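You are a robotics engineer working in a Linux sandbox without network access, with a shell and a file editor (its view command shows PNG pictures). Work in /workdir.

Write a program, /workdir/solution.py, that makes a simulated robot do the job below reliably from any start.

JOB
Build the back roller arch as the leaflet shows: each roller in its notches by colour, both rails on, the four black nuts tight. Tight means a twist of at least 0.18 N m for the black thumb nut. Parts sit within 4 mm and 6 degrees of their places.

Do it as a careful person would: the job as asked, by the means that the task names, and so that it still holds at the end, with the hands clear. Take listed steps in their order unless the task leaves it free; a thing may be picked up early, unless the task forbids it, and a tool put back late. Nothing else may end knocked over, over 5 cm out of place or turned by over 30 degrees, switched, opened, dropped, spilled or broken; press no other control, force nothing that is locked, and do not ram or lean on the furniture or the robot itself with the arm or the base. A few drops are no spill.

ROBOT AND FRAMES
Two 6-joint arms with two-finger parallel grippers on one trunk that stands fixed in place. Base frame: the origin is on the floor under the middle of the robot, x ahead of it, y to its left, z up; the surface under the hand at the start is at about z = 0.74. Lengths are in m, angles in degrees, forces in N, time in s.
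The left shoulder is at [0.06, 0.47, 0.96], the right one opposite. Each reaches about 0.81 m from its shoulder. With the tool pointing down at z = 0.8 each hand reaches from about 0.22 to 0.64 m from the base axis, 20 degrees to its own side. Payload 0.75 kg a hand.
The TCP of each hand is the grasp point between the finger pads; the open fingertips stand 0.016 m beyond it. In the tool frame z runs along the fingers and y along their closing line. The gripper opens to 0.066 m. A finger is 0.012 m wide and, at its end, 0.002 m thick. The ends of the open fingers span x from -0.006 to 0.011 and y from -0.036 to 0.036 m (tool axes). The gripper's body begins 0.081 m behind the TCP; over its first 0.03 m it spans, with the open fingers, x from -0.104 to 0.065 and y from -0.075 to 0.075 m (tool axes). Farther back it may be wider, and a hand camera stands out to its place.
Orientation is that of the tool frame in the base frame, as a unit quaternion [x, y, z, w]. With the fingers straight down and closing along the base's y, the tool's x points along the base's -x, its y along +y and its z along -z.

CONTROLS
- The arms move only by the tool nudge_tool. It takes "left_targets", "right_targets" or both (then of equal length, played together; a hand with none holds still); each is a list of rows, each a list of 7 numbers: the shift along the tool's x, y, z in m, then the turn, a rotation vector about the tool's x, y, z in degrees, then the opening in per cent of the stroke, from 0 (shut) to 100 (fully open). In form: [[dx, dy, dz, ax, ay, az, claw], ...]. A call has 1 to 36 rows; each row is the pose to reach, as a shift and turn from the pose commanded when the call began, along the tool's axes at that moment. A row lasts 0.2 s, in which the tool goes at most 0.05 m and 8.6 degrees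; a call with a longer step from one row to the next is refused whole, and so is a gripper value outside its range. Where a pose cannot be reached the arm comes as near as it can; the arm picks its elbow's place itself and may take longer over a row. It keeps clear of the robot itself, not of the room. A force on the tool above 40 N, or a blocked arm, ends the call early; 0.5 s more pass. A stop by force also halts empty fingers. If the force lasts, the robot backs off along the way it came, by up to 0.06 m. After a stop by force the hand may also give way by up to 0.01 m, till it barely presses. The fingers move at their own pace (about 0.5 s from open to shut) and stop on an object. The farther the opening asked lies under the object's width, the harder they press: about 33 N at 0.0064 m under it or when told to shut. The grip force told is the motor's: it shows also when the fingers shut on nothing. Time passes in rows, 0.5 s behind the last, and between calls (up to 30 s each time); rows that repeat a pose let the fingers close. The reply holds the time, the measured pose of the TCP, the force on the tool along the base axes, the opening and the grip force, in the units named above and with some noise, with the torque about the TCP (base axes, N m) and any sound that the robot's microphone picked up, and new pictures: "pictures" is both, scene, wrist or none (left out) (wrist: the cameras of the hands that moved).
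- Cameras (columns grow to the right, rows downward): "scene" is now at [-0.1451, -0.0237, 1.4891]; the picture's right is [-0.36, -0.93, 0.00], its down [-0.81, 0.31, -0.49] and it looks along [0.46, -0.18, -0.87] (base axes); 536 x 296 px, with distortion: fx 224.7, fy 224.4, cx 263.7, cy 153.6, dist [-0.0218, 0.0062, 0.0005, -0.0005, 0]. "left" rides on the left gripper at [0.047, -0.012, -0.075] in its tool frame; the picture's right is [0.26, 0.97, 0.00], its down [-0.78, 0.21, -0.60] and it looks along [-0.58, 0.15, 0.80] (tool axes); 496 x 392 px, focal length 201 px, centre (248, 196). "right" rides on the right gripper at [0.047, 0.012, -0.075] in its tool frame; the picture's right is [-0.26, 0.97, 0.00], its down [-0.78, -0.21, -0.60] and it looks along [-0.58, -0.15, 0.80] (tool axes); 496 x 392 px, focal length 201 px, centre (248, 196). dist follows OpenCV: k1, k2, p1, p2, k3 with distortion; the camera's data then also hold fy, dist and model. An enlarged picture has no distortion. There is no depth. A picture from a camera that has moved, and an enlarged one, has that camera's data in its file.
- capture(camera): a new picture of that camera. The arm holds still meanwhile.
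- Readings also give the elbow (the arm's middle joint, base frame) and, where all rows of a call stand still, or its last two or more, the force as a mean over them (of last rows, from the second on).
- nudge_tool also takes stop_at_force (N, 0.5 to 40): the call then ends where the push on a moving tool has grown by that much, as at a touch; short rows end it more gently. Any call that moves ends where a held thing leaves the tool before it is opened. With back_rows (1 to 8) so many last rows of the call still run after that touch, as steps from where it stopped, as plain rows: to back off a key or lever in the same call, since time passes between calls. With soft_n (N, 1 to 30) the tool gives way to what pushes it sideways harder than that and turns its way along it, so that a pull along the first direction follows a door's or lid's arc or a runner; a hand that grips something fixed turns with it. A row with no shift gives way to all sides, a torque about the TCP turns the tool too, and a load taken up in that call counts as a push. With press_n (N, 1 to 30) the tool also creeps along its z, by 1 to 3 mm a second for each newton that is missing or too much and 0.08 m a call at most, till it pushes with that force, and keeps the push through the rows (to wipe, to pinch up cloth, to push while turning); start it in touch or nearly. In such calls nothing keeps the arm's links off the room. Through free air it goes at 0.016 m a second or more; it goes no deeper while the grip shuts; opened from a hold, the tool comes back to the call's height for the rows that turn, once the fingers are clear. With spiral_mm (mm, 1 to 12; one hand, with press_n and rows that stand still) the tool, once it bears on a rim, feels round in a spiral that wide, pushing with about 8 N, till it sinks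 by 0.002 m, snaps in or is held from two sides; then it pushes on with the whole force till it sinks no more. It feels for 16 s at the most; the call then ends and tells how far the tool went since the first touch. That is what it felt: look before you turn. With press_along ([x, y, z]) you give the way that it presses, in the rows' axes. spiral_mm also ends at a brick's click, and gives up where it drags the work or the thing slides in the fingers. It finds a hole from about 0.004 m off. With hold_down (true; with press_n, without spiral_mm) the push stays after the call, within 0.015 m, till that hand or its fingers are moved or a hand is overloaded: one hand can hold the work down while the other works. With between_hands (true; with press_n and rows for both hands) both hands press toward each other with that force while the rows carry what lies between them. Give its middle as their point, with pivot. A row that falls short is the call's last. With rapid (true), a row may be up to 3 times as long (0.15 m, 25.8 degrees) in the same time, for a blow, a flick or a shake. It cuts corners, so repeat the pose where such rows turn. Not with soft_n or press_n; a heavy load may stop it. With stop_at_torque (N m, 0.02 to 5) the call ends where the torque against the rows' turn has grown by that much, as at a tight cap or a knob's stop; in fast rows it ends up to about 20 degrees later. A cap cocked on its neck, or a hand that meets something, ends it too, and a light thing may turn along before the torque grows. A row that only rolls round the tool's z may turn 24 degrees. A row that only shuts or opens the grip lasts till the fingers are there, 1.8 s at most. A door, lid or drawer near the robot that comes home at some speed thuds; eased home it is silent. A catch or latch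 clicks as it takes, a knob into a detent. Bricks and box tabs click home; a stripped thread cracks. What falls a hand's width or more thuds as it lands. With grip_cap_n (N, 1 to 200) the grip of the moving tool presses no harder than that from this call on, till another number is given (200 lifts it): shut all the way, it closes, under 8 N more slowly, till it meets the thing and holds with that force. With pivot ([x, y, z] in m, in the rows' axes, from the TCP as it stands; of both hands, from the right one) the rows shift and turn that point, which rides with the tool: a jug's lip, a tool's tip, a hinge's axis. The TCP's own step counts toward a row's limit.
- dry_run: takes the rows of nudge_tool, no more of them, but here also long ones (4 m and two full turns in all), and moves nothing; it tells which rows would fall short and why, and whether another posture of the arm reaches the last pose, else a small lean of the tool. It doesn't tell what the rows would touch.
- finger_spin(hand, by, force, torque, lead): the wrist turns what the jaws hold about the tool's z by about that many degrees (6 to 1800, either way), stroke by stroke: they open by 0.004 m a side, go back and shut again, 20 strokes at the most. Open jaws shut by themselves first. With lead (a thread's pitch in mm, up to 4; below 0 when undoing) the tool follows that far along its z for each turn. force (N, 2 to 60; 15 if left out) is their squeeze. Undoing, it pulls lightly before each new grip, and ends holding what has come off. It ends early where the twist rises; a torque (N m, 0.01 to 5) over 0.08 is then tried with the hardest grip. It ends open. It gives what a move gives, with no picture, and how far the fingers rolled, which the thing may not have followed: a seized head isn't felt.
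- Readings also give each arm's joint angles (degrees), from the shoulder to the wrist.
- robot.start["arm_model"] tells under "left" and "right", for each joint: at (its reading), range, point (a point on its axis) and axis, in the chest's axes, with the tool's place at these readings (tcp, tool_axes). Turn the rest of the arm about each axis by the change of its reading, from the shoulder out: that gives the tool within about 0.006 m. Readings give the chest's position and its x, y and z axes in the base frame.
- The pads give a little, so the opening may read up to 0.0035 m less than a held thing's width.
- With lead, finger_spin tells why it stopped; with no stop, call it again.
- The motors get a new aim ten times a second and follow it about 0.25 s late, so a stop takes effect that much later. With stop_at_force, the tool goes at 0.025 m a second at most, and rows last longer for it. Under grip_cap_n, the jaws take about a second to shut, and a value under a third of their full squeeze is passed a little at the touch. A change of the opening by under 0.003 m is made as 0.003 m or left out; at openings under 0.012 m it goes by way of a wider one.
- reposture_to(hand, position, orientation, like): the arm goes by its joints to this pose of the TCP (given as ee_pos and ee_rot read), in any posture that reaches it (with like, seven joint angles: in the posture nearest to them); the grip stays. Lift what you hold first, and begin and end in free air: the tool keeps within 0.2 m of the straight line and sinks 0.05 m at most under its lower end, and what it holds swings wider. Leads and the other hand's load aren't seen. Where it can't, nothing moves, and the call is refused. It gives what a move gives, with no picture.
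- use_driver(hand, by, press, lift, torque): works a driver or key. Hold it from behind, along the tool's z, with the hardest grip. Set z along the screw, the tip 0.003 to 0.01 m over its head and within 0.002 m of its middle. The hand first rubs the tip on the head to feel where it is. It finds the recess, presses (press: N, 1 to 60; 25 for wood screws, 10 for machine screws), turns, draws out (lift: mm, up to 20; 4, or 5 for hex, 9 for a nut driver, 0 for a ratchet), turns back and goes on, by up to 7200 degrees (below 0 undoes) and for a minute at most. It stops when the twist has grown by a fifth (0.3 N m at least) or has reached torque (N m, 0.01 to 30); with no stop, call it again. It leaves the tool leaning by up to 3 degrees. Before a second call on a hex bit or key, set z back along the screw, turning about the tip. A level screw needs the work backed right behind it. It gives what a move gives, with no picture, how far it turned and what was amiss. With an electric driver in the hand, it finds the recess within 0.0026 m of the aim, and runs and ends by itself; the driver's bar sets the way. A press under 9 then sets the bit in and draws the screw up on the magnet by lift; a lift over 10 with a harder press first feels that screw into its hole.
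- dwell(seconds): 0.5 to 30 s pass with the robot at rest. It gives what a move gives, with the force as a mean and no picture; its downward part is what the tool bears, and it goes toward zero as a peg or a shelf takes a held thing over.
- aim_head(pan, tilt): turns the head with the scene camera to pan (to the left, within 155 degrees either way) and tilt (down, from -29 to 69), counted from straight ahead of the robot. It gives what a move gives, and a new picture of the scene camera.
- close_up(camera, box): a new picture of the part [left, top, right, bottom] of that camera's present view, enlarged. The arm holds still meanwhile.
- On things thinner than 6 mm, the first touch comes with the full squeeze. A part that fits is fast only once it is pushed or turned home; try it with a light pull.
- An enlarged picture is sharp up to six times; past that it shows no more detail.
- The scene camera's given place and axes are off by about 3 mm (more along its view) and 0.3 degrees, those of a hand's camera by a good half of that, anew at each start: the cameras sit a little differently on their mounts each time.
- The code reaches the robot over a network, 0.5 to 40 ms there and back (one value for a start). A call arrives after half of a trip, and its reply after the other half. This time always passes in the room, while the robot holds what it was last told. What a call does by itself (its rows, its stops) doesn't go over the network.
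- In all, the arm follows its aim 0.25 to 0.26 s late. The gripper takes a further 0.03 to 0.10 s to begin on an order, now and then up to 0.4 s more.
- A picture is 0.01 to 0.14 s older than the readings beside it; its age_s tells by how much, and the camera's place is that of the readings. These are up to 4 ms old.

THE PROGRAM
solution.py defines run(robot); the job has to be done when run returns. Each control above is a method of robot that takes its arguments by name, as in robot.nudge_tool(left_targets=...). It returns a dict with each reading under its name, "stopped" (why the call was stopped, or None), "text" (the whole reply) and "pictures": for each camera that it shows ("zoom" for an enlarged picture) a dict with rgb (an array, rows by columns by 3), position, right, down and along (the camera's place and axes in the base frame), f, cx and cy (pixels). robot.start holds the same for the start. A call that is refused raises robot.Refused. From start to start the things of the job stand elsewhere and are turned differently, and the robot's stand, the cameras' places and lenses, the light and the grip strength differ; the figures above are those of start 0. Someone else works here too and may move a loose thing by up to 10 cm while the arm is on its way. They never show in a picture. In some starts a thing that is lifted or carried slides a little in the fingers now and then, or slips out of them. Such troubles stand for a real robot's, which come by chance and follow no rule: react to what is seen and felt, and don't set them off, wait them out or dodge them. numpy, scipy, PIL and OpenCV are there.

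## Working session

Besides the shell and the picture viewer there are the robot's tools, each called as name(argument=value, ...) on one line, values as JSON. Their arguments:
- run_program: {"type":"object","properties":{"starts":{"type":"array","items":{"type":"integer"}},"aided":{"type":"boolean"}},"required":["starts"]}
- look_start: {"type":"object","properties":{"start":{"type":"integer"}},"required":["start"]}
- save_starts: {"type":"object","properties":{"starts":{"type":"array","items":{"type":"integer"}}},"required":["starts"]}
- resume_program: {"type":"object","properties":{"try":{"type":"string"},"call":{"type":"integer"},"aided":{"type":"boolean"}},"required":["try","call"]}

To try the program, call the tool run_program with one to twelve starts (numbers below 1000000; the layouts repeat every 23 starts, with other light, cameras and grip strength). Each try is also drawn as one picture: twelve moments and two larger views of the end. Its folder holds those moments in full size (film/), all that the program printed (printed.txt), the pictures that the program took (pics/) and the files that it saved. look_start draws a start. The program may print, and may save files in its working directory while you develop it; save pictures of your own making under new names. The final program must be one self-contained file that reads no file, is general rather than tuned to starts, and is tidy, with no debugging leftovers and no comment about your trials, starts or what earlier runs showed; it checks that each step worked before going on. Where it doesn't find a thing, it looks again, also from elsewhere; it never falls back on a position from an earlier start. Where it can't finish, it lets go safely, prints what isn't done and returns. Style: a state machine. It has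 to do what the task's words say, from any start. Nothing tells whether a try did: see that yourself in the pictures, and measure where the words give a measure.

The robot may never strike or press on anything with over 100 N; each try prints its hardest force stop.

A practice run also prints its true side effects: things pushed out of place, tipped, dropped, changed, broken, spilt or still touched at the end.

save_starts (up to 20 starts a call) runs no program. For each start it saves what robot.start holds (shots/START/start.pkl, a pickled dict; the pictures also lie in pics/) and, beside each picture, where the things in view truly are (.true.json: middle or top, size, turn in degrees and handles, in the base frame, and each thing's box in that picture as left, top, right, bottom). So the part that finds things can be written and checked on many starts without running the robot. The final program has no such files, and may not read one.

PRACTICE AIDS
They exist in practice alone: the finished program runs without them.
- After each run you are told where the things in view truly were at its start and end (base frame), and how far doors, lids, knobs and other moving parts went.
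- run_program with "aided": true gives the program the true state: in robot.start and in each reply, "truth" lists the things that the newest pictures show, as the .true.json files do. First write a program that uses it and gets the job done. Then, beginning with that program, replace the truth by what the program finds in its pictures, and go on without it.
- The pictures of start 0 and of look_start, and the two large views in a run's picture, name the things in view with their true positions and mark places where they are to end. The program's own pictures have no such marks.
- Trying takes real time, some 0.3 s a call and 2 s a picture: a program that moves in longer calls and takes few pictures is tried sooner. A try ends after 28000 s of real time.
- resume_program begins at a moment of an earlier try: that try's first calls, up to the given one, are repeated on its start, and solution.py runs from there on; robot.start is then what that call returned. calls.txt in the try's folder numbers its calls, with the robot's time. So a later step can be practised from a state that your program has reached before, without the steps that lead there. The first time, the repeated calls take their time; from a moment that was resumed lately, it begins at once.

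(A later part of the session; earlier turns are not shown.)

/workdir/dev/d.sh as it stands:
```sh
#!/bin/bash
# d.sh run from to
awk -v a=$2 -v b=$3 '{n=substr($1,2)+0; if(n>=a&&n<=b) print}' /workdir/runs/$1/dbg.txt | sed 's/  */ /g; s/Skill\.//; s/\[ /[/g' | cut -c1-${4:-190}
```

run_program(starts=[31417,52361,77003,90210,123457,204801,333334,480017,555551,671234,808080,999331])

```text
start 31417: the program ran to its end; ended at 2155 s after 998 calls; force stops 0; side effects: none; picture: runs/038_start31417/film.png
truly, at the start (base frame, m): roller frame middle [0.557, -0.127, 0.771], turned -100.0 degrees; beige roller middle [0.372, -0.068, 0.768], turned -90.0 degrees; teal roller middle [0.37, -0.236, 0.768], turned -90.0 degrees; black roller middle [0.373, 0.044, 0.768], turned -90.0 degrees; black roller middle [0.371, -0.18, 0.768], turned -90.0 degrees; teal roller middle [0.372, -0.012, 0.768], turned -90.0 degrees; beige roller middle [0.371, -0.124, 0.768], turned -90.0 degrees; curved keeper rail middle [0.505, 0.1, 0.765], turned 0.0 degrees; curved keeper rail middle [0.499, -0.356, 0.765], turned -2.0 degrees; black thumb nut middle [0.404, 0.158, 0.747], turned 133.0 degrees; black thumb nut middle [0.613, 0.158, 0.747], turned -73.0 degrees; black thumb nut middle [0.438, -0.416, 0.747], turned 51.0 degrees; black thumb nut middle [0.552, -0.437, 0.747], turned 91.0 degrees; ribbed roller rest middle [0.371, -0.096, 0.745], turned -90.0 degrees; green plug middle [0.405, -0.518, 0.747], turned -90.0 degrees; yellow plug middle [0.37, -0.518, 0.747], turned -90.0 degrees
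truly, at the end (base frame, m): roller frame middle [0.473, -0.104, 0.771], turned -84.0 degrees; beige roller middle [0.462, 0.015, 0.767], turned -85.0 degrees; teal roller middle [0.482, -0.176, 0.784], turned -85.0 degrees; black roller middle [0.472, -0.08, 0.793], turned -84.0 degrees; black roller middle [0.475, -0.128, 0.793], turned -84.0 degrees; teal roller middle [0.467, -0.033, 0.785], turned -84.0 degrees; beige roller middle [0.487, -0.224, 0.767], turned -85.0 degrees; curved keeper rail middle [0.416, -0.109, 0.785], turned -84.0 degrees; curved keeper rail middle [0.529, -0.098, 0.785], turned 96.0 degrees; black thumb nut middle [0.401, 0.055, 0.776], turned 31.0 degrees; black thumb nut middle [0.512, 0.066, 0.776], turned -49.0 degrees; black thumb nut middle [0.433, -0.274, 0.776], turned -24.0 degrees; black thumb nut middle [0.545, -0.263, 0.776], turned 136.0 degrees; blue plug middle [0.335, -0.518, 0.747], turned -90.0 degrees; yellow plug middle [0.37, -0.518, 0.747], turned -90.0 degrees; green plug middle [0.405, -0.518, 0.747], turned -90.0 degrees
[625] Trouble: the nut is not where it was
[998] The arch is built.
[998] t 2154.1 cpu 108

start 52361: the program ran to its end; ended at 2088 s after 935 calls; force stops 0; side effects: none; picture: runs/038_start52361/film.png
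truly, at the start (base frame, m): roller frame middle [0.576, -0.021, 0.771], turned -80.0 degrees; beige roller middle [0.38, -0.009, 0.768], turned -93.0 degrees; teal roller middle [0.371, -0.177, 0.768], turned -93.0 degrees; black roller middle [0.386, 0.102, 0.768], turned -93.0 degrees; black roller middle [0.374, -0.121, 0.768], turned -93.0 degrees; teal roller middle [0.383, 0.047, 0.768], turned -93.0 degrees; beige roller middle [0.377, -0.065, 0.768], turned -93.0 degrees; curved keeper rail middle [0.536, 0.219, 0.765], turned 0.0 degrees; curved keeper rail middle [0.488, -0.242, 0.765], turned -1.0 degrees; black thumb nut middle [0.412, 0.262, 0.747], turned 166.0 degrees; black thumb nut middle [0.544, 0.264, 0.747], turned -119.0 degrees; black thumb nut middle [0.559, -0.339, 0.747], turned -26.0 degrees; black thumb nut middle [0.4, -0.301, 0.747], turned 161.0 degrees; ribbed roller rest middle [0.378, -0.037, 0.745], turned -93.0 degrees; blue plug middle [0.335, -0.418, 0.747], turned -90.0 degrees; yellow plug middle [0.37, -0.418, 0.747], turned -90.0 degrees
truly, at the end (base frame, m): roller frame middle [0.475, -0.004, 0.771], turned -89.0 degrees; beige roller middle [0.476, 0.116, 0.767], turned -90.0 degrees; teal roller middle [0.476, -0.076, 0.784], turned -90.0 degrees; black roller middle [0.474, 0.02, 0.793], turned -90.0 degrees; black roller middle [0.474, -0.028, 0.793], turned -90.0 degrees; teal roller middle [0.476, 0.068, 0.784], turned -90.0 degrees; beige roller middle [0.477, -0.124, 0.767], turned -90.0 degrees; curved keeper rail middle [0.531, -0.004, 0.785], turned -89.0 degrees; curved keeper rail middle [0.419, -0.005, 0.785], turned 91.0 degrees; black thumb nut middle [0.418, 0.16, 0.776], turned 36.0 degrees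; black thumb nut middle [0.53, 0.161, 0.776], turned -99.0 degrees; black thumb nut middle [0.533, -0.169, 0.776], turned -5.0 degrees; black thumb nut middle [0.421, -0.17, 0.776], turned -166.0 degrees; blue plug middle [0.335, -0.418, 0.747], turned -90.0 degrees; yellow plug middle [0.37, -0.418, 0.747], turned -90.0 degrees; green plug middle [0.405, -0.418, 0.747], turned -90.0 degrees
[935] The arch is built.
[935] t 2086.7 cpu 98

start 77003: the program ran to its end; ended at 2331 s after 1131 calls; force stops 0; side effects: none; picture: runs/038_start77003/film.png
truly, at the start (base frame, m): roller frame middle [0.557, -0.127, 0.771], turned -100.0 degrees; beige roller middle [0.372, -0.068, 0.768], turned -90.0 degrees; teal roller middle [0.37, -0.236, 0.768], turned -90.0 degrees; black roller middle [0.373, 0.044, 0.768], turned -90.0 degrees; black roller middle [0.371, -0.18, 0.768], turned -90.0 degrees; teal roller middle [0.372, -0.012, 0.768], turned -90.0 degrees; beige roller middle [0.371, -0.124, 0.768], turned -90.0 degrees; curved keeper rail middle [0.505, 0.1, 0.765], turned 0.0 degrees; curved keeper rail middle [0.499, -0.356, 0.765], turned -2.0 degrees; black thumb nut middle [0.404, 0.158, 0.747], turned 133.0 degrees; black thumb nut middle [0.613, 0.158, 0.747], turned -73.0 degrees; black thumb nut middle [0.438, -0.416, 0.747], turned 51.0 degrees; ribbed roller rest middle [0.371, -0.096, 0.745], turned -90.0 degrees
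truly, at the end (base frame, m): roller frame middle [0.469, -0.103, 0.771], turned -83.0 degrees; beige roller middle [0.455, 0.016, 0.767], turned -83.0 degrees; teal roller middle [0.476, -0.175, 0.784], turned -83.0 degrees; black roller middle [0.465, -0.079, 0.793], turned -84.0 degrees; black roller middle [0.47, -0.127, 0.793], turned -84.0 degrees; teal roller middle [0.459, -0.032, 0.784], turned -84.0 degrees; beige roller middle [0.482, -0.222, 0.767], turned -84.0 degrees; curved keeper rail middle [0.414, -0.109, 0.785], turned -83.0 degrees; curved keeper rail middle [0.524, -0.096, 0.785], turned 96.0 degrees; black thumb nut middle [0.395, 0.055, 0.776], turned 165.0 degrees; black thumb nut middle [0.506, 0.068, 0.776], turned -46.0 degrees; black thumb nut middle [0.432, -0.273, 0.776], turned -6.0 degrees; black thumb nut middle [0.544, -0.26, 0.776], turned 155.0 degrees; blue plug middle [0.335, -0.518, 0.747], turned -90.0 degrees; yellow plug middle [0.37, -0.518, 0.747], turned -90.0 degrees; green plug middle [0.405, -0.518, 0.747], turned -90.0 degrees
[396] Trouble: the rail has swung round in the fingers
[1131] The arch is built.
[1131] t 2329.7 cpu 134

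start 90210: the program ran to its end; ended at 2179 s after 1029 calls; force stops 0; side effects: none; picture: runs/038_start90210/film.png
truly, at the start (base frame, m): roller frame middle [0.589, -0.122, 0.771], turned -87.0 degrees; beige roller middle [0.368, -0.088, 0.768], turned -89.0 degrees; teal roller middle [0.37, -0.256, 0.768], turned -89.0 degrees; black roller middle [0.366, 0.024, 0.768], turned -89.0 degrees; black roller middle [0.37, -0.2, 0.768], turned -89.0 degrees; teal roller middle [0.367, -0.032, 0.768], turned -89.0 degrees; beige roller middle [0.369, -0.144, 0.768], turned -89.0 degrees; curved keeper rail middle [0.491, 0.093, 0.765], turned 2.0 degrees; curved keeper rail middle [0.51, -0.353, 0.765], turned 2.0 degrees; black thumb nut middle [0.366, 0.148, 0.747], turned -49.0 degrees; black thumb nut middle [0.655, 0.145, 0.747], turned 37.0 degrees; black thumb nut middle [0.515, -0.431, 0.747], turned -41.0 degrees; black thumb nut middle [0.611, -0.431, 0.747], turned -140.0 degrees; ribbed roller rest middle [0.368, -0.116, 0.745], turned -89.0 degrees
truly, at the end (base frame, m): roller frame middle [0.465, -0.114, 0.771], turned -83.0 degrees; beige roller middle [0.451, 0.005, 0.767], turned -83.0 degrees; teal roller middle [0.473, -0.185, 0.784], turned -83.0 degrees; black roller middle [0.461, -0.09, 0.793], turned -83.0 degrees; black roller middle [0.467, -0.137, 0.793], turned -83.0 degrees; teal roller middle [0.458, -0.042, 0.785], turned -83.0 degrees; beige roller middle [0.48, -0.233, 0.767], turned 97.0 degrees; curved keeper rail middle [0.409, -0.121, 0.785], turned -83.0 degrees; curved keeper rail middle [0.522, -0.107, 0.785], turned 97.0 degrees; black thumb nut middle [0.39, 0.043, 0.776],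 turned -42.0 degrees; black thumb nut middle [0.501, 0.057, 0.776], turned 69.0 degrees; black thumb nut middle [0.43, -0.284, 0.776], turned 17.0 degrees; black thumb nut middle [0.541, -0.271, 0.776], turned -94.0 degrees; blue plug middle [0.335, -0.518, 0.747], turned -90.0 degrees; yellow plug middle [0.37, -0.518, 0.747], turned -90.0 degrees; green plug middle [0.405, -0.518, 0.747], turned -90.0 degrees
[136] Trouble: stopped in row 9 (right hand): the held thing left the tool; the commanded pose is now the measured one
[1029] The arch is built.
[1029] t 2177.8 cpu 112

start 123457: the program ran to its end; ended at 2120 s after 966 calls; force stops 0; side effects: none; picture: runs/038_start123457/film.png
truly, at the start (base frame, m): roller frame middle [0.586, -0.023, 0.771], turned -88.0 degrees; beige roller middle [0.383, 0.019, 0.768], turned -95.0 degrees; teal roller middle [0.368, -0.148, 0.768], turned -95.0 degrees; black roller middle [0.392, 0.131, 0.768], turned -95.0 degrees; black roller middle [0.373, -0.092, 0.768], turned -95.0 degrees; teal roller middle [0.387, 0.075, 0.768], turned -95.0 degrees; beige roller middle [0.378, -0.037, 0.768], turned -95.0 degrees; curved keeper rail middle [0.487, 0.209, 0.765], turned -4.0 degrees; curved keeper rail middle [0.505, -0.24, 0.765], turned 0.0 degrees; black thumb nut middle [0.384, 0.269, 0.747], turned -142.0 degrees; black thumb nut middle [0.599, 0.275, 0.747], turned 90.0 degrees; black thumb nut middle [0.439, -0.283, 0.747], turned -4.0 degrees; black thumb nut middle [0.553, -0.28, 0.747], turned 21.0 degrees; ribbed roller rest middle [0.38, -0.009, 0.745], turned -95.0 degrees; blue plug middle [0.335, -0.418, 0.747], turned -90.0 degrees; yellow plug middle [0.37, -0.418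, 0.747], turned -90.0 degrees
truly, at the end (base frame, m): roller frame middle [0.475, -0.009, 0.771], turned -87.0 degrees; beige roller middle [0.466, 0.11, 0.767], turned -87.0 degrees; teal roller middle [0.479, -0.081, 0.784], turned -87.0 degrees; black roller middle [0.472, 0.014, 0.793], turned -87.0 degrees; black roller middle [0.475, -0.033, 0.793], turned -87.0 degrees; teal roller middle [0.472, 0.062, 0.784], turned -87.0 degrees; beige roller middle [0.483, -0.129, 0.767], turned -87.0 degrees; curved keeper rail middle [0.531, -0.006, 0.785], turned -87.0 degrees; curved keeper rail middle [0.419, -0.013, 0.785], turned 93.0 degrees; black thumb nut middle [0.409, 0.152, 0.776], turned 120.0 degrees; black thumb nut middle [0.521, 0.158, 0.776], turned 0.0 degrees; black thumb nut middle [0.428, -0.177, 0.776], turned -35.0 degrees; black thumb nut middle [0.54, -0.171, 0.776], turned -52.0 degrees; blue plug middle [0.335, -0.418, 0.747], turned -90.0 degrees; yellow plug middle [0.37, -0.418, 0.747], turned -90.0 degrees; green plug middle [0.405, -0.418, 0.747], turned -90.0 degrees
[132] Trouble: stopped in row 9 (left hand): the held thing left the tool; the commanded pose is now the measured one
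[966] The arch is built.
[966] t 2118.7 cpu 111

start 204801: the program ran to its end; ended at 2335 s after 1079 calls; force stops 0; side effects: none; picture: runs/038_start204801/film.png
truly, at the start (base frame, m): roller frame middle [0.617, -0.132, 0.771], turned -90.0 degrees; beige roller middle [0.434, -0.075, 0.768], turned -87.0 degrees; teal roller middle [0.443, -0.242, 0.768], turned -87.0 degrees; black roller middle [0.428, 0.037, 0.768], turned -87.0 degrees; black roller middle [0.44, -0.186, 0.768], turned -87.0 degrees; teal roller middle [0.431, -0.019, 0.768], turned -87.0 degrees; beige roller middle [0.437, -0.131, 0.768], turned -87.0 degrees; curved keeper rail middle [0.561, 0.112, 0.765], turned 1.0 degrees; curved keeper rail middle [0.549, -0.341, 0.765], turned 1.0 degrees; black thumb nut middle [0.488, 0.159, 0.747], turned -107.0 degrees; black thumb nut middle [0.562, 0.164, 0.747], turned 110.0 degrees; black thumb nut middle [0.481, -0.395, 0.747], turned 151.0 degrees; black thumb nut middle [0.651, -0.398, 0.747], turned 140.0 degrees; ribbed roller rest middle [0.435, -0.103, 0.745], turned -87.0 degrees; blue plug middle [0.385, -0.518, 0.747], turned -90.0 degrees; yellow plug middle [0.42, -0.518, 0.747], turned -90.0 degrees
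truly, at the end (base frame, m): roller frame middle [0.513, -0.101, 0.771], turned -83.0 degrees; beige roller middle [0.499, 0.018, 0.767], turned -83.0 degrees; teal roller middle [0.523, -0.171, 0.784], turned -83.0 degrees; black roller middle [0.512, -0.076, 0.793], turned -83.0 degrees; black roller middle [0.516, -0.124, 0.793], turned -83.0 degrees; teal roller middle [0.504, -0.029, 0.785], turned -83.0 degrees; beige roller middle [0.53, -0.219, 0.767], turned -83.0 degrees; curved keeper rail middle [0.457, -0.108, 0.785], turned -83.0 degrees; curved keeper rail middle [0.569, -0.094, 0.785], turned 97.0 degrees; black thumb nut middle [0.437, 0.056, 0.776], turned -75.0 degrees; black thumb nut middle [0.548, 0.07, 0.776], turned 106.0 degrees; black thumb nut middle [0.479, -0.271, 0.776], turned -149.0 degrees; black thumb nut middle [0.59, -0.257, 0.776], turned -179.0 degrees; blue plug middle [0.385, -0.518, 0.747], turned -90.0 degrees; yellow plug middle [0.42, -0.518, 0.747], turned -90.0 degrees; green plug middle [0.455, -0.518, 0.747], turned -90.0 degrees
[1079] The arch is built.
[1079] t 2333.7 cpu 107

start 333334: the program ran to its end; ended at 1982 s after 868 calls; force stops 0; side effects: none; picture: runs/038_start333334/film.png
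truly, at the start (base frame, m): roller frame middle [0.585, 0.036, 0.771], turned 82.0 degrees; beige roller middle [0.396, 0.066, 0.768], turned -98.0 degrees; teal roller middle [0.373, -0.1, 0.768], turned -98.0 degrees; black roller middle [0.411, 0.177, 0.768], turned -98.0 degrees; black roller middle [0.381, -0.045, 0.768], turned -98.0 degrees; teal roller middle [0.403, 0.121, 0.768], turned -98.0 degrees; beige roller middle [0.388, 0.01, 0.768], turned -98.0 degrees; curved keeper rail middle [0.505, 0.25, 0.765], turned 0.0 degrees; curved keeper rail middle [0.516, -0.189, 0.765], turned -2.0 degrees; black thumb nut middle [0.436, 0.313, 0.747], turned -108.0 degrees; black thumb nut middle [0.518, 0.306, 0.747], turned -49.0 degrees; black thumb nut middle [0.45, -0.267, 0.747], turned -18.0 degrees; black thumb nut middle [0.514, -0.275, 0.747], turned 156.0 degrees; ribbed roller rest middle [0.392, 0.038, 0.745], turned -98.0 degrees; blue plug middle [0.335, -0.368, 0.747], turned -90.0 degrees; yellow plug middle [0.37, -0.368, 0.747], turned -90.0 degrees
truly, at the end (base frame, m): roller frame middle [0.469, 0.034, 0.771], turned 84.0 degrees; beige roller middle [0.481, 0.153, 0.767], turned -96.0 degrees; teal roller middle [0.462, -0.037, 0.785], turned -96.0 degrees; black roller middle [0.471, 0.058, 0.793], turned -96.0 degrees; black roller middle [0.467, 0.01, 0.793], turned -96.0 degrees; teal roller middle [0.476, 0.105, 0.784], turned -96.0 degrees; beige roller middle [0.458, -0.086, 0.767], turned -96.0 degrees; curved keeper rail middle [0.413, 0.04, 0.785], turned -96.0 degrees; curved keeper rail middle [0.524, 0.028, 0.785], turned 84.0 degrees; black thumb nut middle [0.43, 0.204, 0.776], turned 104.0 degrees; black thumb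 nut middle [0.541, 0.193, 0.776], turned -30.0 degrees; black thumb nut middle [0.397, -0.125, 0.776], turned 23.0 degrees; black thumb nut middle [0.509, -0.136, 0.776], turned 75.0 degrees; blue plug middle [0.335, -0.368, 0.747], turned -90.0 degrees; yellow plug middle [0.37, -0.368, 0.747], turned -90.0 degrees; green plug middle [0.405, -0.368, 0.747], turned -90.0 degrees
[868] The arch is built.
[868] t 1980.6 cpu 100

start 480017: the program ran to its end; ended at 2184 s after 979 calls; force stops 0; side effects: none; picture: runs/038_start480017/film.png
truly, at the start (base frame, m): roller frame middle [0.58, -0.074, 0.771], turned -97.0 degrees; beige roller middle [0.391, -0.037, 0.768], turned -91.0 degrees; teal roller middle [0.388, -0.205, 0.768], turned -91.0 degrees; black roller middle [0.394, 0.075, 0.768], turned -91.0 degrees; black roller middle [0.389, -0.149, 0.768], turned -91.0 degrees; teal roller middle [0.393, 0.019, 0.768], turned -91.0 degrees; beige roller middle [0.39, -0.093, 0.768], turned -91.0 degrees; curved keeper rail middle [0.523, 0.147, 0.765], turned 1.0 degrees; curved keeper rail middle [0.494, -0.301, 0.765], turned 2.0 degrees; black thumb nut middle [0.443, 0.206, 0.747], turned -162.0 degrees; black thumb nut middle [0.662, 0.205, 0.747], turned -149.0 degrees; black thumb nut middle [0.473, -0.362, 0.747], turned 100.0 degrees; black thumb nut middle [0.743, -0.296, 0.747], turned -178.0 degrees; ribbed roller rest middle [0.391, -0.065, 0.745], turned -91.0 degrees; blue plug middle [0.335, -0.468, 0.747], turned -90.0 degrees
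truly, at the end (base frame, m): roller frame middle [0.492, -0.067, 0.771], turned -82.0 degrees; beige roller middle [0.477, 0.052, 0.767], turned -82.0 degrees; teal roller middle [0.503, -0.137, 0.784], turned -82.0 degrees; black roller middle [0.488, -0.043, 0.793], turned -82.0 degrees; black roller middle [0.494, -0.09, 0.793], turned -82.0 degrees; teal roller middle [0.483, 0.004, 0.785], turned -82.0 degrees; beige roller middle [0.509, -0.186, 0.767], turned -82.0 degrees; curved keeper rail middle [0.548, -0.059, 0.785], turned -82.0 degrees; curved keeper rail middle [0.435, -0.074, 0.785], turned 98.0 degrees; black thumb nut middle [0.414, 0.09, 0.776], turned 81.0 degrees; black thumb nut middle [0.525, 0.104, 0.776], turned -132.0 degrees; black thumb nut middle [0.458, -0.238, 0.776], turned 39.0 degrees; black thumb nut middle [0.569, -0.223, 0.776], turned -130.0 degrees; blue plug middle [0.335, -0.468, 0.747], turned -90.0 degrees; yellow plug middle [0.37, -0.468, 0.747], turned -90.0 degrees; green plug middle [0.405, -0.468, 0.747], turned -90.0 degrees
[810] Trouble: no way to reach the next place
[819] Trouble: the nut is not where it was
[979] The arch is built.
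[979] t 2182.6 cpu 115

start 555551: the program ran to its end; ended at 2472 s after 1216 calls; force stops 0; side effects: none; picture: runs/038_start555551/film.png
truly, at the start (base frame, m): roller frame middle [0.617, -0.132, 0.771], turned -90.0 degrees; beige roller middle [0.434, -0.075, 0.768], turned -87.0 degrees; teal roller middle [0.443, -0.242, 0.768], turned -87.0 degrees; black roller middle [0.428, 0.037, 0.768], turned -87.0 degrees; black roller middle [0.44, -0.186, 0.768], turned -87.0 degrees; teal roller middle [0.431, -0.019, 0.768], turned -87.0 degrees; beige roller middle [0.437, -0.131, 0.768], turned -87.0 degrees; curved keeper rail middle [0.561, 0.112, 0.765], turned 1.0 degrees; curved keeper rail middle [0.549, -0.341, 0.765], turned 1.0 degrees; black thumb nut middle [0.488, 0.159, 0.747], turned -107.0 degrees; black thumb nut middle [0.562, 0.164, 0.747], turned 110.0 degrees; black thumb nut middle [0.481, -0.395, 0.747], turned 151.0 degrees; black thumb nut middle [0.651, -0.398, 0.747], turned 140.0 degrees; ribbed roller rest middle [0.435, -0.103, 0.745], turned -87.0 degrees; green plug middle [0.455, -0.518, 0.747], turned -90.0 degrees; yellow plug middle [0.42, -0.518, 0.747], turned -90.0 degrees
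truly, at the end (base frame, m): roller frame middle [0.513, -0.101, 0.771], turned -85.0 degrees; beige roller middle [0.505, 0.018, 0.767], turned -85.0 degrees; teal roller middle [0.517, -0.174, 0.784], turned -85.0 degrees; black roller middle [0.511, -0.077, 0.793], turned -85.0 degrees; black roller middle [0.513, -0.125, 0.793], turned -85.0 degrees; teal roller middle [0.509, -0.03, 0.785], turned -85.0 degrees; beige roller middle [0.522, -0.221, 0.767], turned -85.0 degrees; curved keeper rail middle [0.456, -0.106, 0.785], turned -85.0 degrees; curved keeper rail middle [0.569, -0.097, 0.785], turned 95.0 degrees; black thumb nut middle [0.443, 0.059, 0.776], turned 159.0 degrees; black thumb nut middle [0.555, 0.068, 0.776], turned 116.0 degrees; black thumb nut middle [0.47, -0.27, 0.776], turned -158.0 degrees; black thumb nut middle [0.582, -0.261, 0.776], turned -164.0 degrees; blue plug middle [0.385, -0.518, 0.747], turned -90.0 degrees; yellow plug middle [0.42, -0.518, 0.747], turned -90.0 degrees; green plug middle [0.455, -0.518, 0.747], turned -90.0 degrees
[758] Trouble: the nut does not go onto the stud
[1216] The arch is built.
[1216] t 2471.3 cpu 129

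start 671234: the program ran to its end; ended at 2225 s after 1026 calls; force stops 0; side effects: none; picture: runs/038_start671234/film.png
truly, at the start (base frame, m): roller frame middle [0.609, -0.108, 0.771], turned -95.0 degrees; beige roller middle [0.411, -0.101, 0.768], turned -86.0 degrees; teal roller middle [0.422, -0.269, 0.768], turned -86.0 degrees; black roller middle [0.404, 0.011, 0.768], turned -86.0 degrees; black roller middle [0.418, -0.213, 0.768], turned -86.0 degrees; teal roller middle [0.407, -0.045, 0.768], turned -86.0 degrees; beige roller middle [0.415, -0.157, 0.768], turned -86.0 degrees; curved keeper rail middle [0.555, 0.1, 0.765], turned 0.0 degrees; curved keeper rail middle [0.535, -0.328, 0.765], turned 0.0 degrees; black thumb nut middle [0.401, 0.151, 0.747], turned 58.0 degrees; black thumb nut middle [0.683, 0.145, 0.747], turned 172.0 degrees; black thumb nut middle [0.432, -0.376, 0.747], turned 68.0 degrees; black thumb nut middle [0.49, -0.427, 0.747], turned -152.0 degrees; ribbed roller rest middle [0.413, -0.129, 0.745], turned -86.0 degrees; blue plug middle [0.385, -0.518, 0.747], turned -90.0 degrees; yellow plug middle [0.42, -0.518, 0.747], turned -90.0 degrees
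truly, at the end (base frame, m): roller frame middle [0.515, -0.107, 0.771], turned -81.0 degrees; beige roller middle [0.498, 0.011, 0.767], turned -81.0 degrees; teal roller middle [0.527, -0.178, 0.784], turned -81.0 degrees; black roller middle [0.511, -0.084, 0.793], turned -81.0 degrees; black roller middle [0.52, -0.131, 0.793], turned -80.0 degrees; teal roller middle [0.505, -0.036, 0.785], turned -81.0 degrees; beige roller middle [0.536, -0.225, 0.767], turned -81.0 degrees; curved keeper rail middle [0.571, -0.098, 0.785], turned -81.0 degrees; curved keeper rail middle [0.459, -0.116, 0.785], turned 99.0 degrees; black thumb nut middle [0.433, 0.047, 0.776], turned 80.0 degrees; black thumb nut middle [0.544, 0.065, 0.776], turned 174.0 degrees; black thumb nut middle [0.487, -0.279, 0.776], turned 49.0 degrees; black thumb nut middle [0.597, -0.26, 0.776], turned 128.0 degrees; blue plug middle [0.385, -0.518, 0.747], turned -90.0 degrees; yellow plug middle [0.42, -0.518, 0.747], turned -90.0 degrees; green plug middle [0.455, -0.518, 0.747], turned -90.0 degrees
[1026] The arch is built.
[1026] t 2223.8 cpu 100

start 808080: the program ran to its end; ended at 2137 s after 985 calls; force stops 0; side effects: none; picture: runs/038_start808080/film.png
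truly, at the start (base frame, m): roller frame middle [0.543, -0.124, 0.771], turned 86.0 degrees; beige roller middle [0.366, -0.074, 0.768], turned -86.0 degrees; teal roller middle [0.379, -0.242, 0.768], turned -86.0 degrees; black roller middle [0.358, 0.037, 0.768], turned -86.0 degrees; black roller middle [0.375, -0.186, 0.768], turned -86.0 degrees; teal roller middle [0.362, -0.019, 0.768], turned -86.0 degrees; beige roller middle [0.371, -0.13, 0.768], turned -86.0 degrees; curved keeper rail middle [0.455, 0.1, 0.765], turned 0.0 degrees; curved keeper rail middle [0.433, -0.336, 0.765], turned 1.0 degrees; black thumb nut middle [0.316, 0.151, 0.747], turned -8.0 degrees; black thumb nut middle [0.622, 0.148, 0.747], turned 29.0 degrees; black thumb nut middle [0.402, -0.379, 0.747], turned 83.0 degrees; black thumb nut middle [0.507, -0.441, 0.747], turned -118.0 degrees; ribbed roller rest middle [0.368, -0.102, 0.745], turned -86.0 degrees; green plug middle [0.355, -0.518, 0.747], turned -90.0 degrees; yellow plug middle [0.32, -0.518, 0.747], turned -90.0 degrees
truly, at the end (base frame, m): roller frame middle [0.475, -0.11, 0.771], turned 101.0 degrees; beige roller middle [0.454, 0.008, 0.767], turned -79.0 degrees; teal roller middle [0.49, -0.18, 0.784], turned -79.0 degrees; black roller middle [0.472, -0.086, 0.793], turned -79.0 degrees; black roller middle [0.479, -0.133, 0.793], turned -79.0 degrees; teal roller middle [0.463, -0.039, 0.785], turned -79.0 degrees; beige roller middle [0.5, -0.227, 0.767], turned -79.0 degrees; curved keeper rail middle [0.419, -0.12, 0.785], turned -79.0 degrees; curved keeper rail middle [0.531, -0.099, 0.785], turned 101.0 degrees; black thumb nut middle [0.39, 0.042, 0.776], turned -94.0 degrees;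 black thumb nut middle [0.5, 0.063, 0.776], turned 41.0 degrees; black thumb nut middle [0.451, -0.282, 0.776], turned 125.0 degrees; black thumb nut middle [0.561, -0.261, 0.776], turned -70.0 degrees; blue plug middle [0.285, -0.518, 0.747], turned -90.0 degrees; yellow plug middle [0.32, -0.518, 0.747], turned -90.0 degrees; green plug middle [0.355, -0.518, 0.747], turned -90.0 degrees
[985] The arch is built.
[985] t 2135.9 cpu 101

start 999331: the program ran to its end; ended at 2127 s after 994 calls; force stops 0; side effects: none; picture: runs/038_start999331/film.png
truly, at the start (base frame, m): roller frame middle [0.589, -0.122, 0.771], turned -87.0 degrees; beige roller middle [0.368, -0.088, 0.768], turned -89.0 degrees; teal roller middle [0.37, -0.256, 0.768], turned -89.0 degrees; black roller middle [0.366, 0.024, 0.768], turned -89.0 degrees; black roller middle [0.37, -0.2, 0.768], turned -89.0 degrees; teal roller middle [0.367, -0.032, 0.768], turned -89.0 degrees; beige roller middle [0.369, -0.144, 0.768], turned -89.0 degrees; curved keeper rail middle [0.491, 0.093, 0.765], turned 2.0 degrees; curved keeper rail middle [0.51, -0.353, 0.765], turned 2.0 degrees; black thumb nut middle [0.366, 0.148, 0.747], turned -49.0 degrees; black thumb nut middle [0.655, 0.145, 0.747], turned 37.0 degrees; black thumb nut middle [0.515, -0.431, 0.747], turned -41.0 degrees; black thumb nut middle [0.611, -0.431, 0.747], turned -140.0 degrees; orange plug middle [0.44, -0.518, 0.747], turned -90.0 degrees; red plug middle [0.475, -0.518, 0.747], turned -90.0 degrees; green plug middle [0.405, -0.518, 0.747], turned -90.0 degrees
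truly, at the end (base frame, m): roller frame middle [0.469, -0.116, 0.771], turned -83.0 degrees; beige roller middle [0.455, 0.003, 0.767], turned -83.0 degrees; teal roller middle [0.479, -0.187, 0.784], turned -83.0 degrees; black roller middle [0.466, -0.092, 0.793], turned -83.0 degrees; black roller middle [0.471, -0.14, 0.793], turned -83.0 degrees; teal roller middle [0.461, -0.044, 0.785], turned -83.0 degrees; beige roller middle [0.485, -0.235, 0.767], turned -83.0 degrees; curved keeper rail middle [0.414, -0.123, 0.785], turned -83.0 degrees; curved keeper rail middle [0.525, -0.109, 0.785], turned 97.0 degrees; black thumb nut middle [0.393, 0.041, 0.776], turned 177.0 degrees; black thumb nut middle [0.504, 0.055, 0.776], turned 45.0 degrees; black thumb nut middle [0.434, -0.286, 0.776], turned 11.0 degrees; black thumb nut middle [0.545, -0.272, 0.776], turned -84.0 degrees; blue plug middle [0.335, -0.518, 0.747], turned -90.0 degrees; yellow plug middle [0.37, -0.518, 0.747], turned -90.0 degrees; green plug middle [0.405, -0.518, 0.747], turned -90.0 degrees
[994] The arch is built.
[994] t 2126.5 cpu 101
```

```bash
cd /workdir/dev; ./d.sh 038_start77003 290 470 200 | cut -c1-175
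```

```text
[292 t516] follow_held [0.84 0.75] in hand [1.43 -0.34 -3.32] d [0.5 0.2 -0. 0.1 0.2 0. ] miss [0.7 -0.4 52.2 0.7 -0.6 56.2]
[296 t524] follow_held [0.76 0.6 ] in hand [1.4 -0.37 -2.95] d [-0. 0.4 -0.1 -0. 0.1 -0.1] miss [0.4 -0.2 54.6 0.3 -1.1 57. ]
[299 t527] follow_held [0.76 0.66] in hand [1.44 -0.39 -2.86] d [0.1 -0. -0.5 0. -0.1 0. ] miss [-1.2 1. 34. -1.2 0.6 38.4]
[303 t530] follow_held [0.79 0.66] in hand [1.69 -0.87 -1.39] d [1.9 0.7 -16.9 -1.4 -6.1 -0.2] miss [1.6 -0.3 -1.1 -0.7 -0.7 37.7]
[307 t534] follow_held [0.75 0.67] in hand [6.44 -0.99 2.34] d [5.1 0.2 -10.6 -0.8 -2.7 0.2] miss [6.7 -0.2 0.7 5.9 1.1 23.2]
[311 t537] follow_held [0.76 0.64] in hand [9.46 -1. 2.41] d [3.6 0.4 -7.9 -0.8 -3. -0.2] miss [5.5 -0.1 2.1 4.6 0.1 26.3]
[315 t541] follow_held [0.75 0.61] in hand [9.35 -1.05 2.32] d [1.1 -0.4 -12.1 -0.7 -4.8 0.1] miss [2. -0. -1.1 0.3 0.4 32.2]
[319 t544] follow_held [0.76 0.59] in hand [8.79 -0.95 1.79] d [0.7 0.1 -11.3 -1. -4.7 -0.2] miss [1.8 0.1 -1. 0.2 -0.5 32.1]
[322 t548] follow_held [0.82 0.63] in hand [4.96 -0.5 0.43] d [-2.6 -0.5 -6. -1.2 -3.3 -0.2] miss [-2.1 0. -3.6 -3.7 -0.9 28.9]
[325 t551] follow_held [0.84 0.62] in hand [5.29 -0.52 0.84] d [0.4 1.7 -4. -1.5 -1.3 -0.7] miss [0.4 0.1 7.2 -0.3 -2.2 27.8]
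[328 t554] follow_held [0.83 0.61] in hand [6.01 -0.5 0.72] d [0.9 1.3 -2.9 -1. -1.1 -0.6] miss [2.2 0.1 5.2 1.5 -1.9 26. ]
[331 t556] follow_held [0.84 0.55] in hand [6.51 -0.46 0.65] d [0.6 1.3 -2.7 -0.2 -1. -0.5] miss [1.9 -0.2 6.4 1.3 -2. 26.1]
[334 t559] follow_held [0.82 0.62] in hand [7.22 -0.37 0.18] d [1. 3. -2.5 -1. -1. -1.3] miss [1.6 0.4 6. 1. -2.8 25.3]
[337 t561] follow_held [0.8 0.59] in hand [7.69 -0.23 0.34] d [0.5 2.2 -2. -1. -0.7 -0.9] miss [2.4 0.3 4.8 1.7 -2.2 25. ]
[340 t564] follow_held [0.75 0.64] in hand [1.23 -0.27 0.74] d [-5.4 1.5 -4.6 -2.5 -2.7 -1.1] miss [-7.2 -0.2 1.8 -7.7 -4. 19.8]
[343 t568] follow_held [0.75 0.6 ] in hand [3.85 -0.31 2.95] d [1.3 1.1 -5.4 -0.4 -1. -0. ] miss [0.7 -0.1 6.6 0.7 -0.1 12.8]
[346 t571] follow_held [0.72 0.64] in hand [2.02 -0.19 6.26] d [-3.1 0.2 -5.3 -0.8 -1.4 0. ] miss [-4.9 -0.3 -1.7 -5. 0.2 6.2]
[349 t574] follow_held [0.74 0.5 ] in hand [2.3 -0.13 5.55] d [0.6 -0.3 0.1 -0.2 -0.1 0. ] miss [1.2 0.9 25.9 1.1 0.5 33.5]
[353 t576] follow_held [0.75 0.59] in hand [5.11 0.03 1.98] d [5.4 0.6 -10.5 -1.4 -4.7 -0.6] miss [5.8 -0.1 2. 4.2 -1.7 34.8]
[357 t580] follow_held [0.76 0.6 ] in hand [8.53 -0.02 -0.85] d [5.5 1. -11.7 -1.5 -4.7 -0.5] miss [5.9 -0.2 1.9 4.3 -1.6 34.2]
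[361 t584] follow_held [0.75 0.61] in hand [10.96 -0.02 -5.14] d [5.7 -0.1 -9.9 -1.6 -4.5 -0.4] miss [6.1 -0.2 1.5 4.6 -0.8 33.8]
[365 t587] follow_held [0.81 0.67] in hand [7.5 -0.59 -2.16] d [-3.1 -0.5 -13.7 -1.3 -5.7 0.3] miss [-0.5 -0.3 -5.3 -2.7 0.5 33.4]
[368 t591] follow_held [0.82 0.55] in hand [0.55 -0.81 -1.01] d [-4.5 1.2 -5.3 -3. -3.8 -1.3] miss [-4.4 -0.2 -0.6 -6.3 -4.7 34.4]
[371 t594] follow_held [0.79 0.53] in hand [-0.28 -0.56 -2.08] d [1.4 0.7 -10.7 -1.4 -4.6 -0.8] miss [1.4 0.3 6.5 -0.1 -2.8 37.7]
[375 t598] follow_held [0.76 0.64] in hand [1.3 -1.29 1.93] d [-1.2 5.3 -15.9 -2.8 -5.3 -1.3] miss [1.3 -0.2 -0.7 -0.5 -3.8 33.6]
[379 t602] follow_held [0.77 0.6 ] in hand [3.9 -1.43 2.08] d [1.9 3.4 -12. -2.3 -3.9 -1. ] miss [4.4 -0.1 3.4 3.1 -3.6 32.2]
[383 t605] follow_held [0.75 0.57] in hand [-2.49 -1.91 13.47] d [-10.9 4.4 -13.7 -3.6 -6.5 -1.6] miss [-6.4 -0.6 -6.2 -9.2 -4.4 37.1]
[387 t609] follow_held [0.72 0.67] in hand [0.14 -1.04 17.79] d [-2.3 2. -16.4 -1. -5.2 -0.1] miss [0.1 -0.4 -5.9 -1.9 0.3 30.2]
[390 t613] follow_held [0.73 0.57] in hand [0.15 -0.72 19.94] d [-1.7 1.3 -5.9 -1. -2.2 -0.4] miss [-1.4 -0. 3. -2.5 -1.3 29. ]
[393 t615] follow_held [0.73 0.52] in hand [2.96 -0.39 21.95] d [-1.2 2.7 -7.6 -1.7 -2. -0.4] miss [-2.8 0.1 4.8 -3.7 -0.8 29.2]
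[396 t618] PRINT Trouble: the rail has swung round in the fingers
[407 t660] finds 407 rail [(0.79, [381, -33, 748], 82), (0.78, [377, -34, 755], 82), (0.75, [365, -38, 769], 77), (0.67, [359, -27, 774], 78)]
[408 t660] finds 408 rail [(0.84, [381, -33, 749], 82), (0.74, [375, -30, 755], 80), (0.71, [364, -26, 767], 78), (0.58, [387, -31, 739], 27)]
[409 t660] finds 409 rail [(0.72, [383, -51, 751], 81), (0.67, [364, -12, 764], 27), (0.66, [373, -7, 750], 25), (0.61, [379, -52, 755], 28)]
[409 t660] Bench.look_from_head missing ['rail']
[412 t671] finds 412 rail [(0.7, [377, -34, 752], 80), (0.69, [362, -37, 763], 73), (0.68, [382, -33, 748], 83), (0.64, [378, -36, 745], 20)]
[415 t675] Bench.inspect rail [382.79 -50.64 750.81] True [376. -35. 753. 57. 73. 87.] tilt 81
[418 t688] sight frame [0.84 0.84]
[420 t691] sight frame [0.84 0.84]
[429 t707] sight frame [0.87 0.87]
[429 t707] EndDraw.work left [490.82 -101.92 740.3 -0.22 -0.06 96.3 ] [3, -57]
[431 t711] sight rail [0.82 0.92]
[433 t714] sight rail [0.82 0.82]
[437 t721] pick rail left 7.40 [363.71 -35.01 756.9 ]
[439 t723] follow_held [nan 0.93] in hand [-90.08 -64.02 9.88] d [-1.1 7.8 0.1 2.7 -0.2 4. ] miss [0.]
[442 t732] follow_held [0.85 0.92] in hand [-89.71 -64.33 10.48] d [-0.1 0.6 -0.4 0.1 0.2 0.3] miss [0.]
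[442 t732] plan near rail right cost 9.97 grip 4 lean 47 26 
[444 t739] sight rail [0.71 0.64]
[446 t742] sight rail [0.77 0.71]
[451 t750] pick rail right 15.20 [352.12 3.52 859.19]
[456 t763] follow_held [nan 0.89] in hand [1.18 -0.14 -4.41] d [2.7 -2.9 -1.8 -2.7 -1.6 1. ] miss [-116.9 -49.5 93.6 -120.8 -97.8 107.2]
[458 t768] follow_held [0.73 0.82] in hand [1.09 -0.21 -4.45] d [-0. 0.2 -0.5 0.1 -0.2 -0.1] miss [0.5 1.7 49.3 0.4 0.7 56.2]
[462 t776] follow_held [0.77 0.76] in hand [0.73 -0.1 -4.76] d [-0.3 -1.4 3.4 -0.3 1.2 0.5] miss [0.1 -0.8 56.5 0.1 0.8 57.1]
[465 t779] follow_held [0.79 0.76] in hand [0.75 -0.13 -4.82] d [0.1 0.1 0. -0.1 0. -0. ] miss [0.5 -0.2 28.8 0.4 -0.2 34.8]
[469 t782] follow_held [0.8 0.75] in hand [0.84 -0.14 -5. ] d [0.2 0.8 -0.2 0.1 -0.1 -0.3] miss [-0.8 -0.4 24.8 -0.8 -0.6 31. ]
```

```bash
cd /workdir/dev; ./d.sh 038_start555551 610 810 200 | cut -c1-160
```

```text
[616 t1233] NutFit.regrip [0.86 0.84] [-0.08 0.13 1.31] off [0.4 1.4 0.5 -0. 0.1 -0.1] 24.30 frame [526.1 -102.5 94.1]
[626 t1257] NutFit.regrip [0.84 0.84] [-0.05 -0.01 0.9 ] off [1.9 2. 1.5 -0.3 0.2 -0. ] 24.30 frame [526.3 -102.6 94.1]
[636 t1282] NutFit.regrip [0.84 0.87] [-0.04 0.14 0.42] off [1.6 1.8 1.2 -0.1 0.3 -0.1] 24.30 frame [526.1 -102.6 93.9]
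[646 t1306] NutFit.regrip [0.87 0.87] [-0.02 0.14 0.21] off [-0. 1.4 -0. -0.1 0.1 -0. ] 24.30 frame [525.7 -102.5 94. ]
[654 t1326] NutFit.regrip [0.87 0.86] [-0.09 0.06 -0.03] off [0.4 0.5 -2. -0.1 -0.2 -0.2] 24.30 frame [525.6 -102.6 94. ]
[655 t1329] !! stopped 655 stopped in row 11 (right hand): the torque grew by the amount asked; the commanded pose is now the measured one
[655 t1329] resists [-0.09 0.06 -0.03]
[663 t1340] NutFit.regrip [0.86 0.85] [-0.19 -0.61 0.16] off [0.3 0.2 0.2 -0.1 -0. 0.4] 24.30 frame [525.2 -103. 94.1]
[669 t1348] tighten [15 22 20 24 32 30]
[671 t1351] SEATED near right nut [0.86 0.85] [-0.2 -0.6 0.2 0.2 -0.1 -0. ]
[672 t1353] plan far right nut right cost 2.03 grip 2 lean 11 11 120
[674 t1359] sight nut [nan 0.82]
[676 t1362] sight nut [nan 0.75]
[679 t1366] pick nut right 24.30 [654.52 -402.41 740.11]
[681 t1368] follow_held [nan 0.8] in hand [2.96 0.01 8.76] d [-1. 0. 0.9 0.7 4.9 0. ] miss [-143.9 -50.6 -1. ]
[682 t1368] follow_held [0.8 0.7] in hand [3.29 0.03 8.11] d [-0.5 0. 0.6 -0.1 0.2 -0. ] miss [-143.9 -50.1 -0.4]
[684 t1374] follow_held [0.83 0.78] in hand [3.33 0.03 8.1 ] d [-0. -0. -0. -0. 0. -0.] miss [-1. 1.8 32.9]
[686 t1376] follow_held [0.88 0.78] in hand [3.35 0.03 8.1 ] d [-0. 0. 0. -0. 0. -0.] miss [-0.1 -0.5 21.4]
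[693 t1386] follow_held [0.87 0.78] in hand [3.4 0.01 8.04] d [-0.1 -0. 0. -0.1 0. 0. ] miss [0.4 0.5 15.8]
[696 t1391] follow_held [0.87 0.76] in hand [3.4 0.02 8.01] d [-0. 0. 0. -0. -0. -0.] miss [0.5 -0. 12.9]
[699 t1395] follow_held [0.86 0.77] in hand [3.41 0.02 7.99] d [-0. -0. 0. -0. 0. -0.] miss [0.3 -2.7 13.2]
[702 t1399] follow_held [0.86 0.77] in hand [3.43 0.02 7.95] d [-0. 0. 0. -0. 0. -0.] miss [-0.2 -2.3 13.1]
[704 t1401] follow_held [0.86 0.77] in hand [3.45 0.01 7.96] d [-0. -0. -0. -0.1 0. 0. ] miss [0. 0.6 14.8]
[707 t1405] follow_held [0.86 0.78] in hand [3.46 0. 7.97] d [-0. -0. -0. -0. 0.1 -0. ] miss [-0.2 -1.5 13.3]
[710 t1409] follow_held [0.86 0.78] in hand [3.47 -0. 7.98] d [-0. -0. -0. -0. 0. 0.] miss [-0.2 -1.9 13.1]
[713 t1413] follow_held [0.84 0.78] in hand [3.49 -0. 7.94] d [-0. -0. 0. -0. 0.1 -0. ] miss [-0.5 -2.3 13.2]
[720 t1423] follow_held [0.85 0.78] in hand [3.5 -0. 7.92] d [-0. 0. 0. -0. 0. -0.] miss [0.4 0.8 15.5]
[724 t1428] follow_held [0.84 0.78] in hand [3.51 -0. 7.89] d [-0. -0. 0. -0. 0. 0.] miss [0.5 0.3 16.1]
[727 t1433] follow_held [0.89 0.78] in hand [3.55 -0. 7.89] d [-0. 0. 0. -0. 0. -0.] miss [0.1 -0.5 13.2]
[730 t1437] follow_held [0.86 0.79] in hand [3.59 -0. 7.85] d [-0.1 0. 0. -0. 0.1 -0. ] miss [-0.4 -1.4 13.3]
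[733 t1441] follow_held [0.86 0.79] in hand [3.58 -0. 7.85] d [0. 0. 0. -0. 0. -0.] miss [-0.3 -2.1 13.1]
[737 t1446] follow_held [0.87 0.78] in hand [3.6 0. 7.82] d [-0. 0. 0. -0. 0. -0.] miss [-0.6 -0.4 15.8]
[740 t1450] follow_held [0.86 0.77] in hand [3.61 -0. 7.81] d [-0. -0. -0. -0. 0. 0.] miss [0.1 -1. 13.2]
[743 t1454] follow_held [0.86 0.79] in hand [3.66 0. 7.76] d [-0.1 0. 0. -0. 0.1 -0. ] miss [-0.4 -1.8 13.3]
[746 t1458] follow_held [0.86 0.79] in hand [3.71 0. 7.7 ] d [-0.1 0. 0. -0. 0.1 -0. ] miss [-0.8 -1.2 13.1]
[749 t1462] follow_held [0.87 0.78] in hand [3.69 0. 7.72] d [0. -0. -0. -0. 0. 0.] miss [0.4 -0.2 15.4]
[752 t1466] follow_held [0.85 0.78] in hand [3.69 -0. 7.68] d [-0. -0. 0. -0. 0. -0.] miss [0.6 -0.8 13.5]
[755 t1470] follow_held [0.86 0.78] in hand [3.68 0. 7.66] d [0. 0. 0. -0. 0. -0.] miss [0.3 -1.1 13.4]
[758 t1474] follow_held [0.87 0.79] in hand [3.75 0. 7.64] d [-0.1 0. -0. -0. 0.1 -0. ] miss [0. -1.5 13.5]
[758 t1474] PRINT Trouble: the nut does not go onto the stud
[767 t1499] finds 767 nut [(0.84, [649, -401, 745], 4), (0.83, [650, -403, 744], 10), (0.81, [636, -393, 758], 5), (0.79, [658, -405, 746], 51)]
[768 t1499] finds 768 nut [(0.82, [552, -161, 773], 124), (0.72, [564, -164, 761], 125), (0.71, [553, -150, 756], 59), (0.66, [551, -101, 753], 88)]
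[769 t1499] finds 769 nut [(0.85, [653, -402, 742], 1), (0.84, [651, -402, 745], 7), (0.82, [639, -395, 756], 2), (0.73, [658, -405, 749], 58)]
[769 t1499] Bench.look_from_head missing ['nut']
[772 t1510] finds 772 nut [(0.83, [652, -403, 743], 6), (0.82, [652, -403, 743], 5), (0.81, [651, -403, 744], 6), (0.77, [649, -404, 746], 7)]
[775 t1513] Bench.inspect nut [653.43 -402.34 742.31] True [656. -404. 740. 0. 0. -164.] tilt 0
[775 t1513] plan far right nut right cost 2.27 grip 3 lean 16 16 120
[777 t1521] sight nut [nan 0.86]
[779 t1524] sight nut [nan 0.77]
[783 t1530] pick nut right 24.30 [655.54 -404.44 740.1 ]
[785 t1532] follow_held [nan 0.86] in hand [3.7 -0.02 9.81] d [0.9 -0.2 1.1 -1.1 -4.6 -0. ] miss [-145.5 -48.6 1. ]
[786 t1532] follow_held [0.86 0.72] in hand [3.88 0.06 9.43] d [0.3 -0.2 0.3 -0.1 -0.1 -0. ] miss [-145.4 -48.4 1.3]
[788 t1538] follow_held [0.82 0.86] in hand [3.92 0.07 9.42] d [0.1 -0. -0. -0.1 0. -0. ] miss [-0.2 -0.2 33.1]
[790 t1540] follow_held [0.86 0.85] in hand [3.97 0.08 9.37] d [0. -0. 0. -0.1 0. -0. ] miss [-0.5 0.1 21.1]
[797 t1550] follow_held [0.87 0.84] in hand [3.98 0.08 9.34] d [0. -0. 0. -0. -0. -0.] miss [-0.5 -0.5 14.7]
[800 t1555] follow_held [0.87 0.81] in hand [4.66 0.05 8.85] d [0.8 -0.2 0.2 -0.8 -3.4 -0. ] miss [-1.1 0.2 6.9]
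[801 t1556] !! stopped 801 stopped in row 3 (right hand): the torque grew by the amount asked; the commanded pose is now the measured one
[804 t1560] stroke right 0.00 131.21 220.00
[808 t1567] NutFit.regrip [0.81 0.83] [-0.07 -0.1 6.4 ] off [-0.9 -0. -0.3 -0.1 0.1 -0.2] 24.60 frame [526.2 -102.8 94.4]
```

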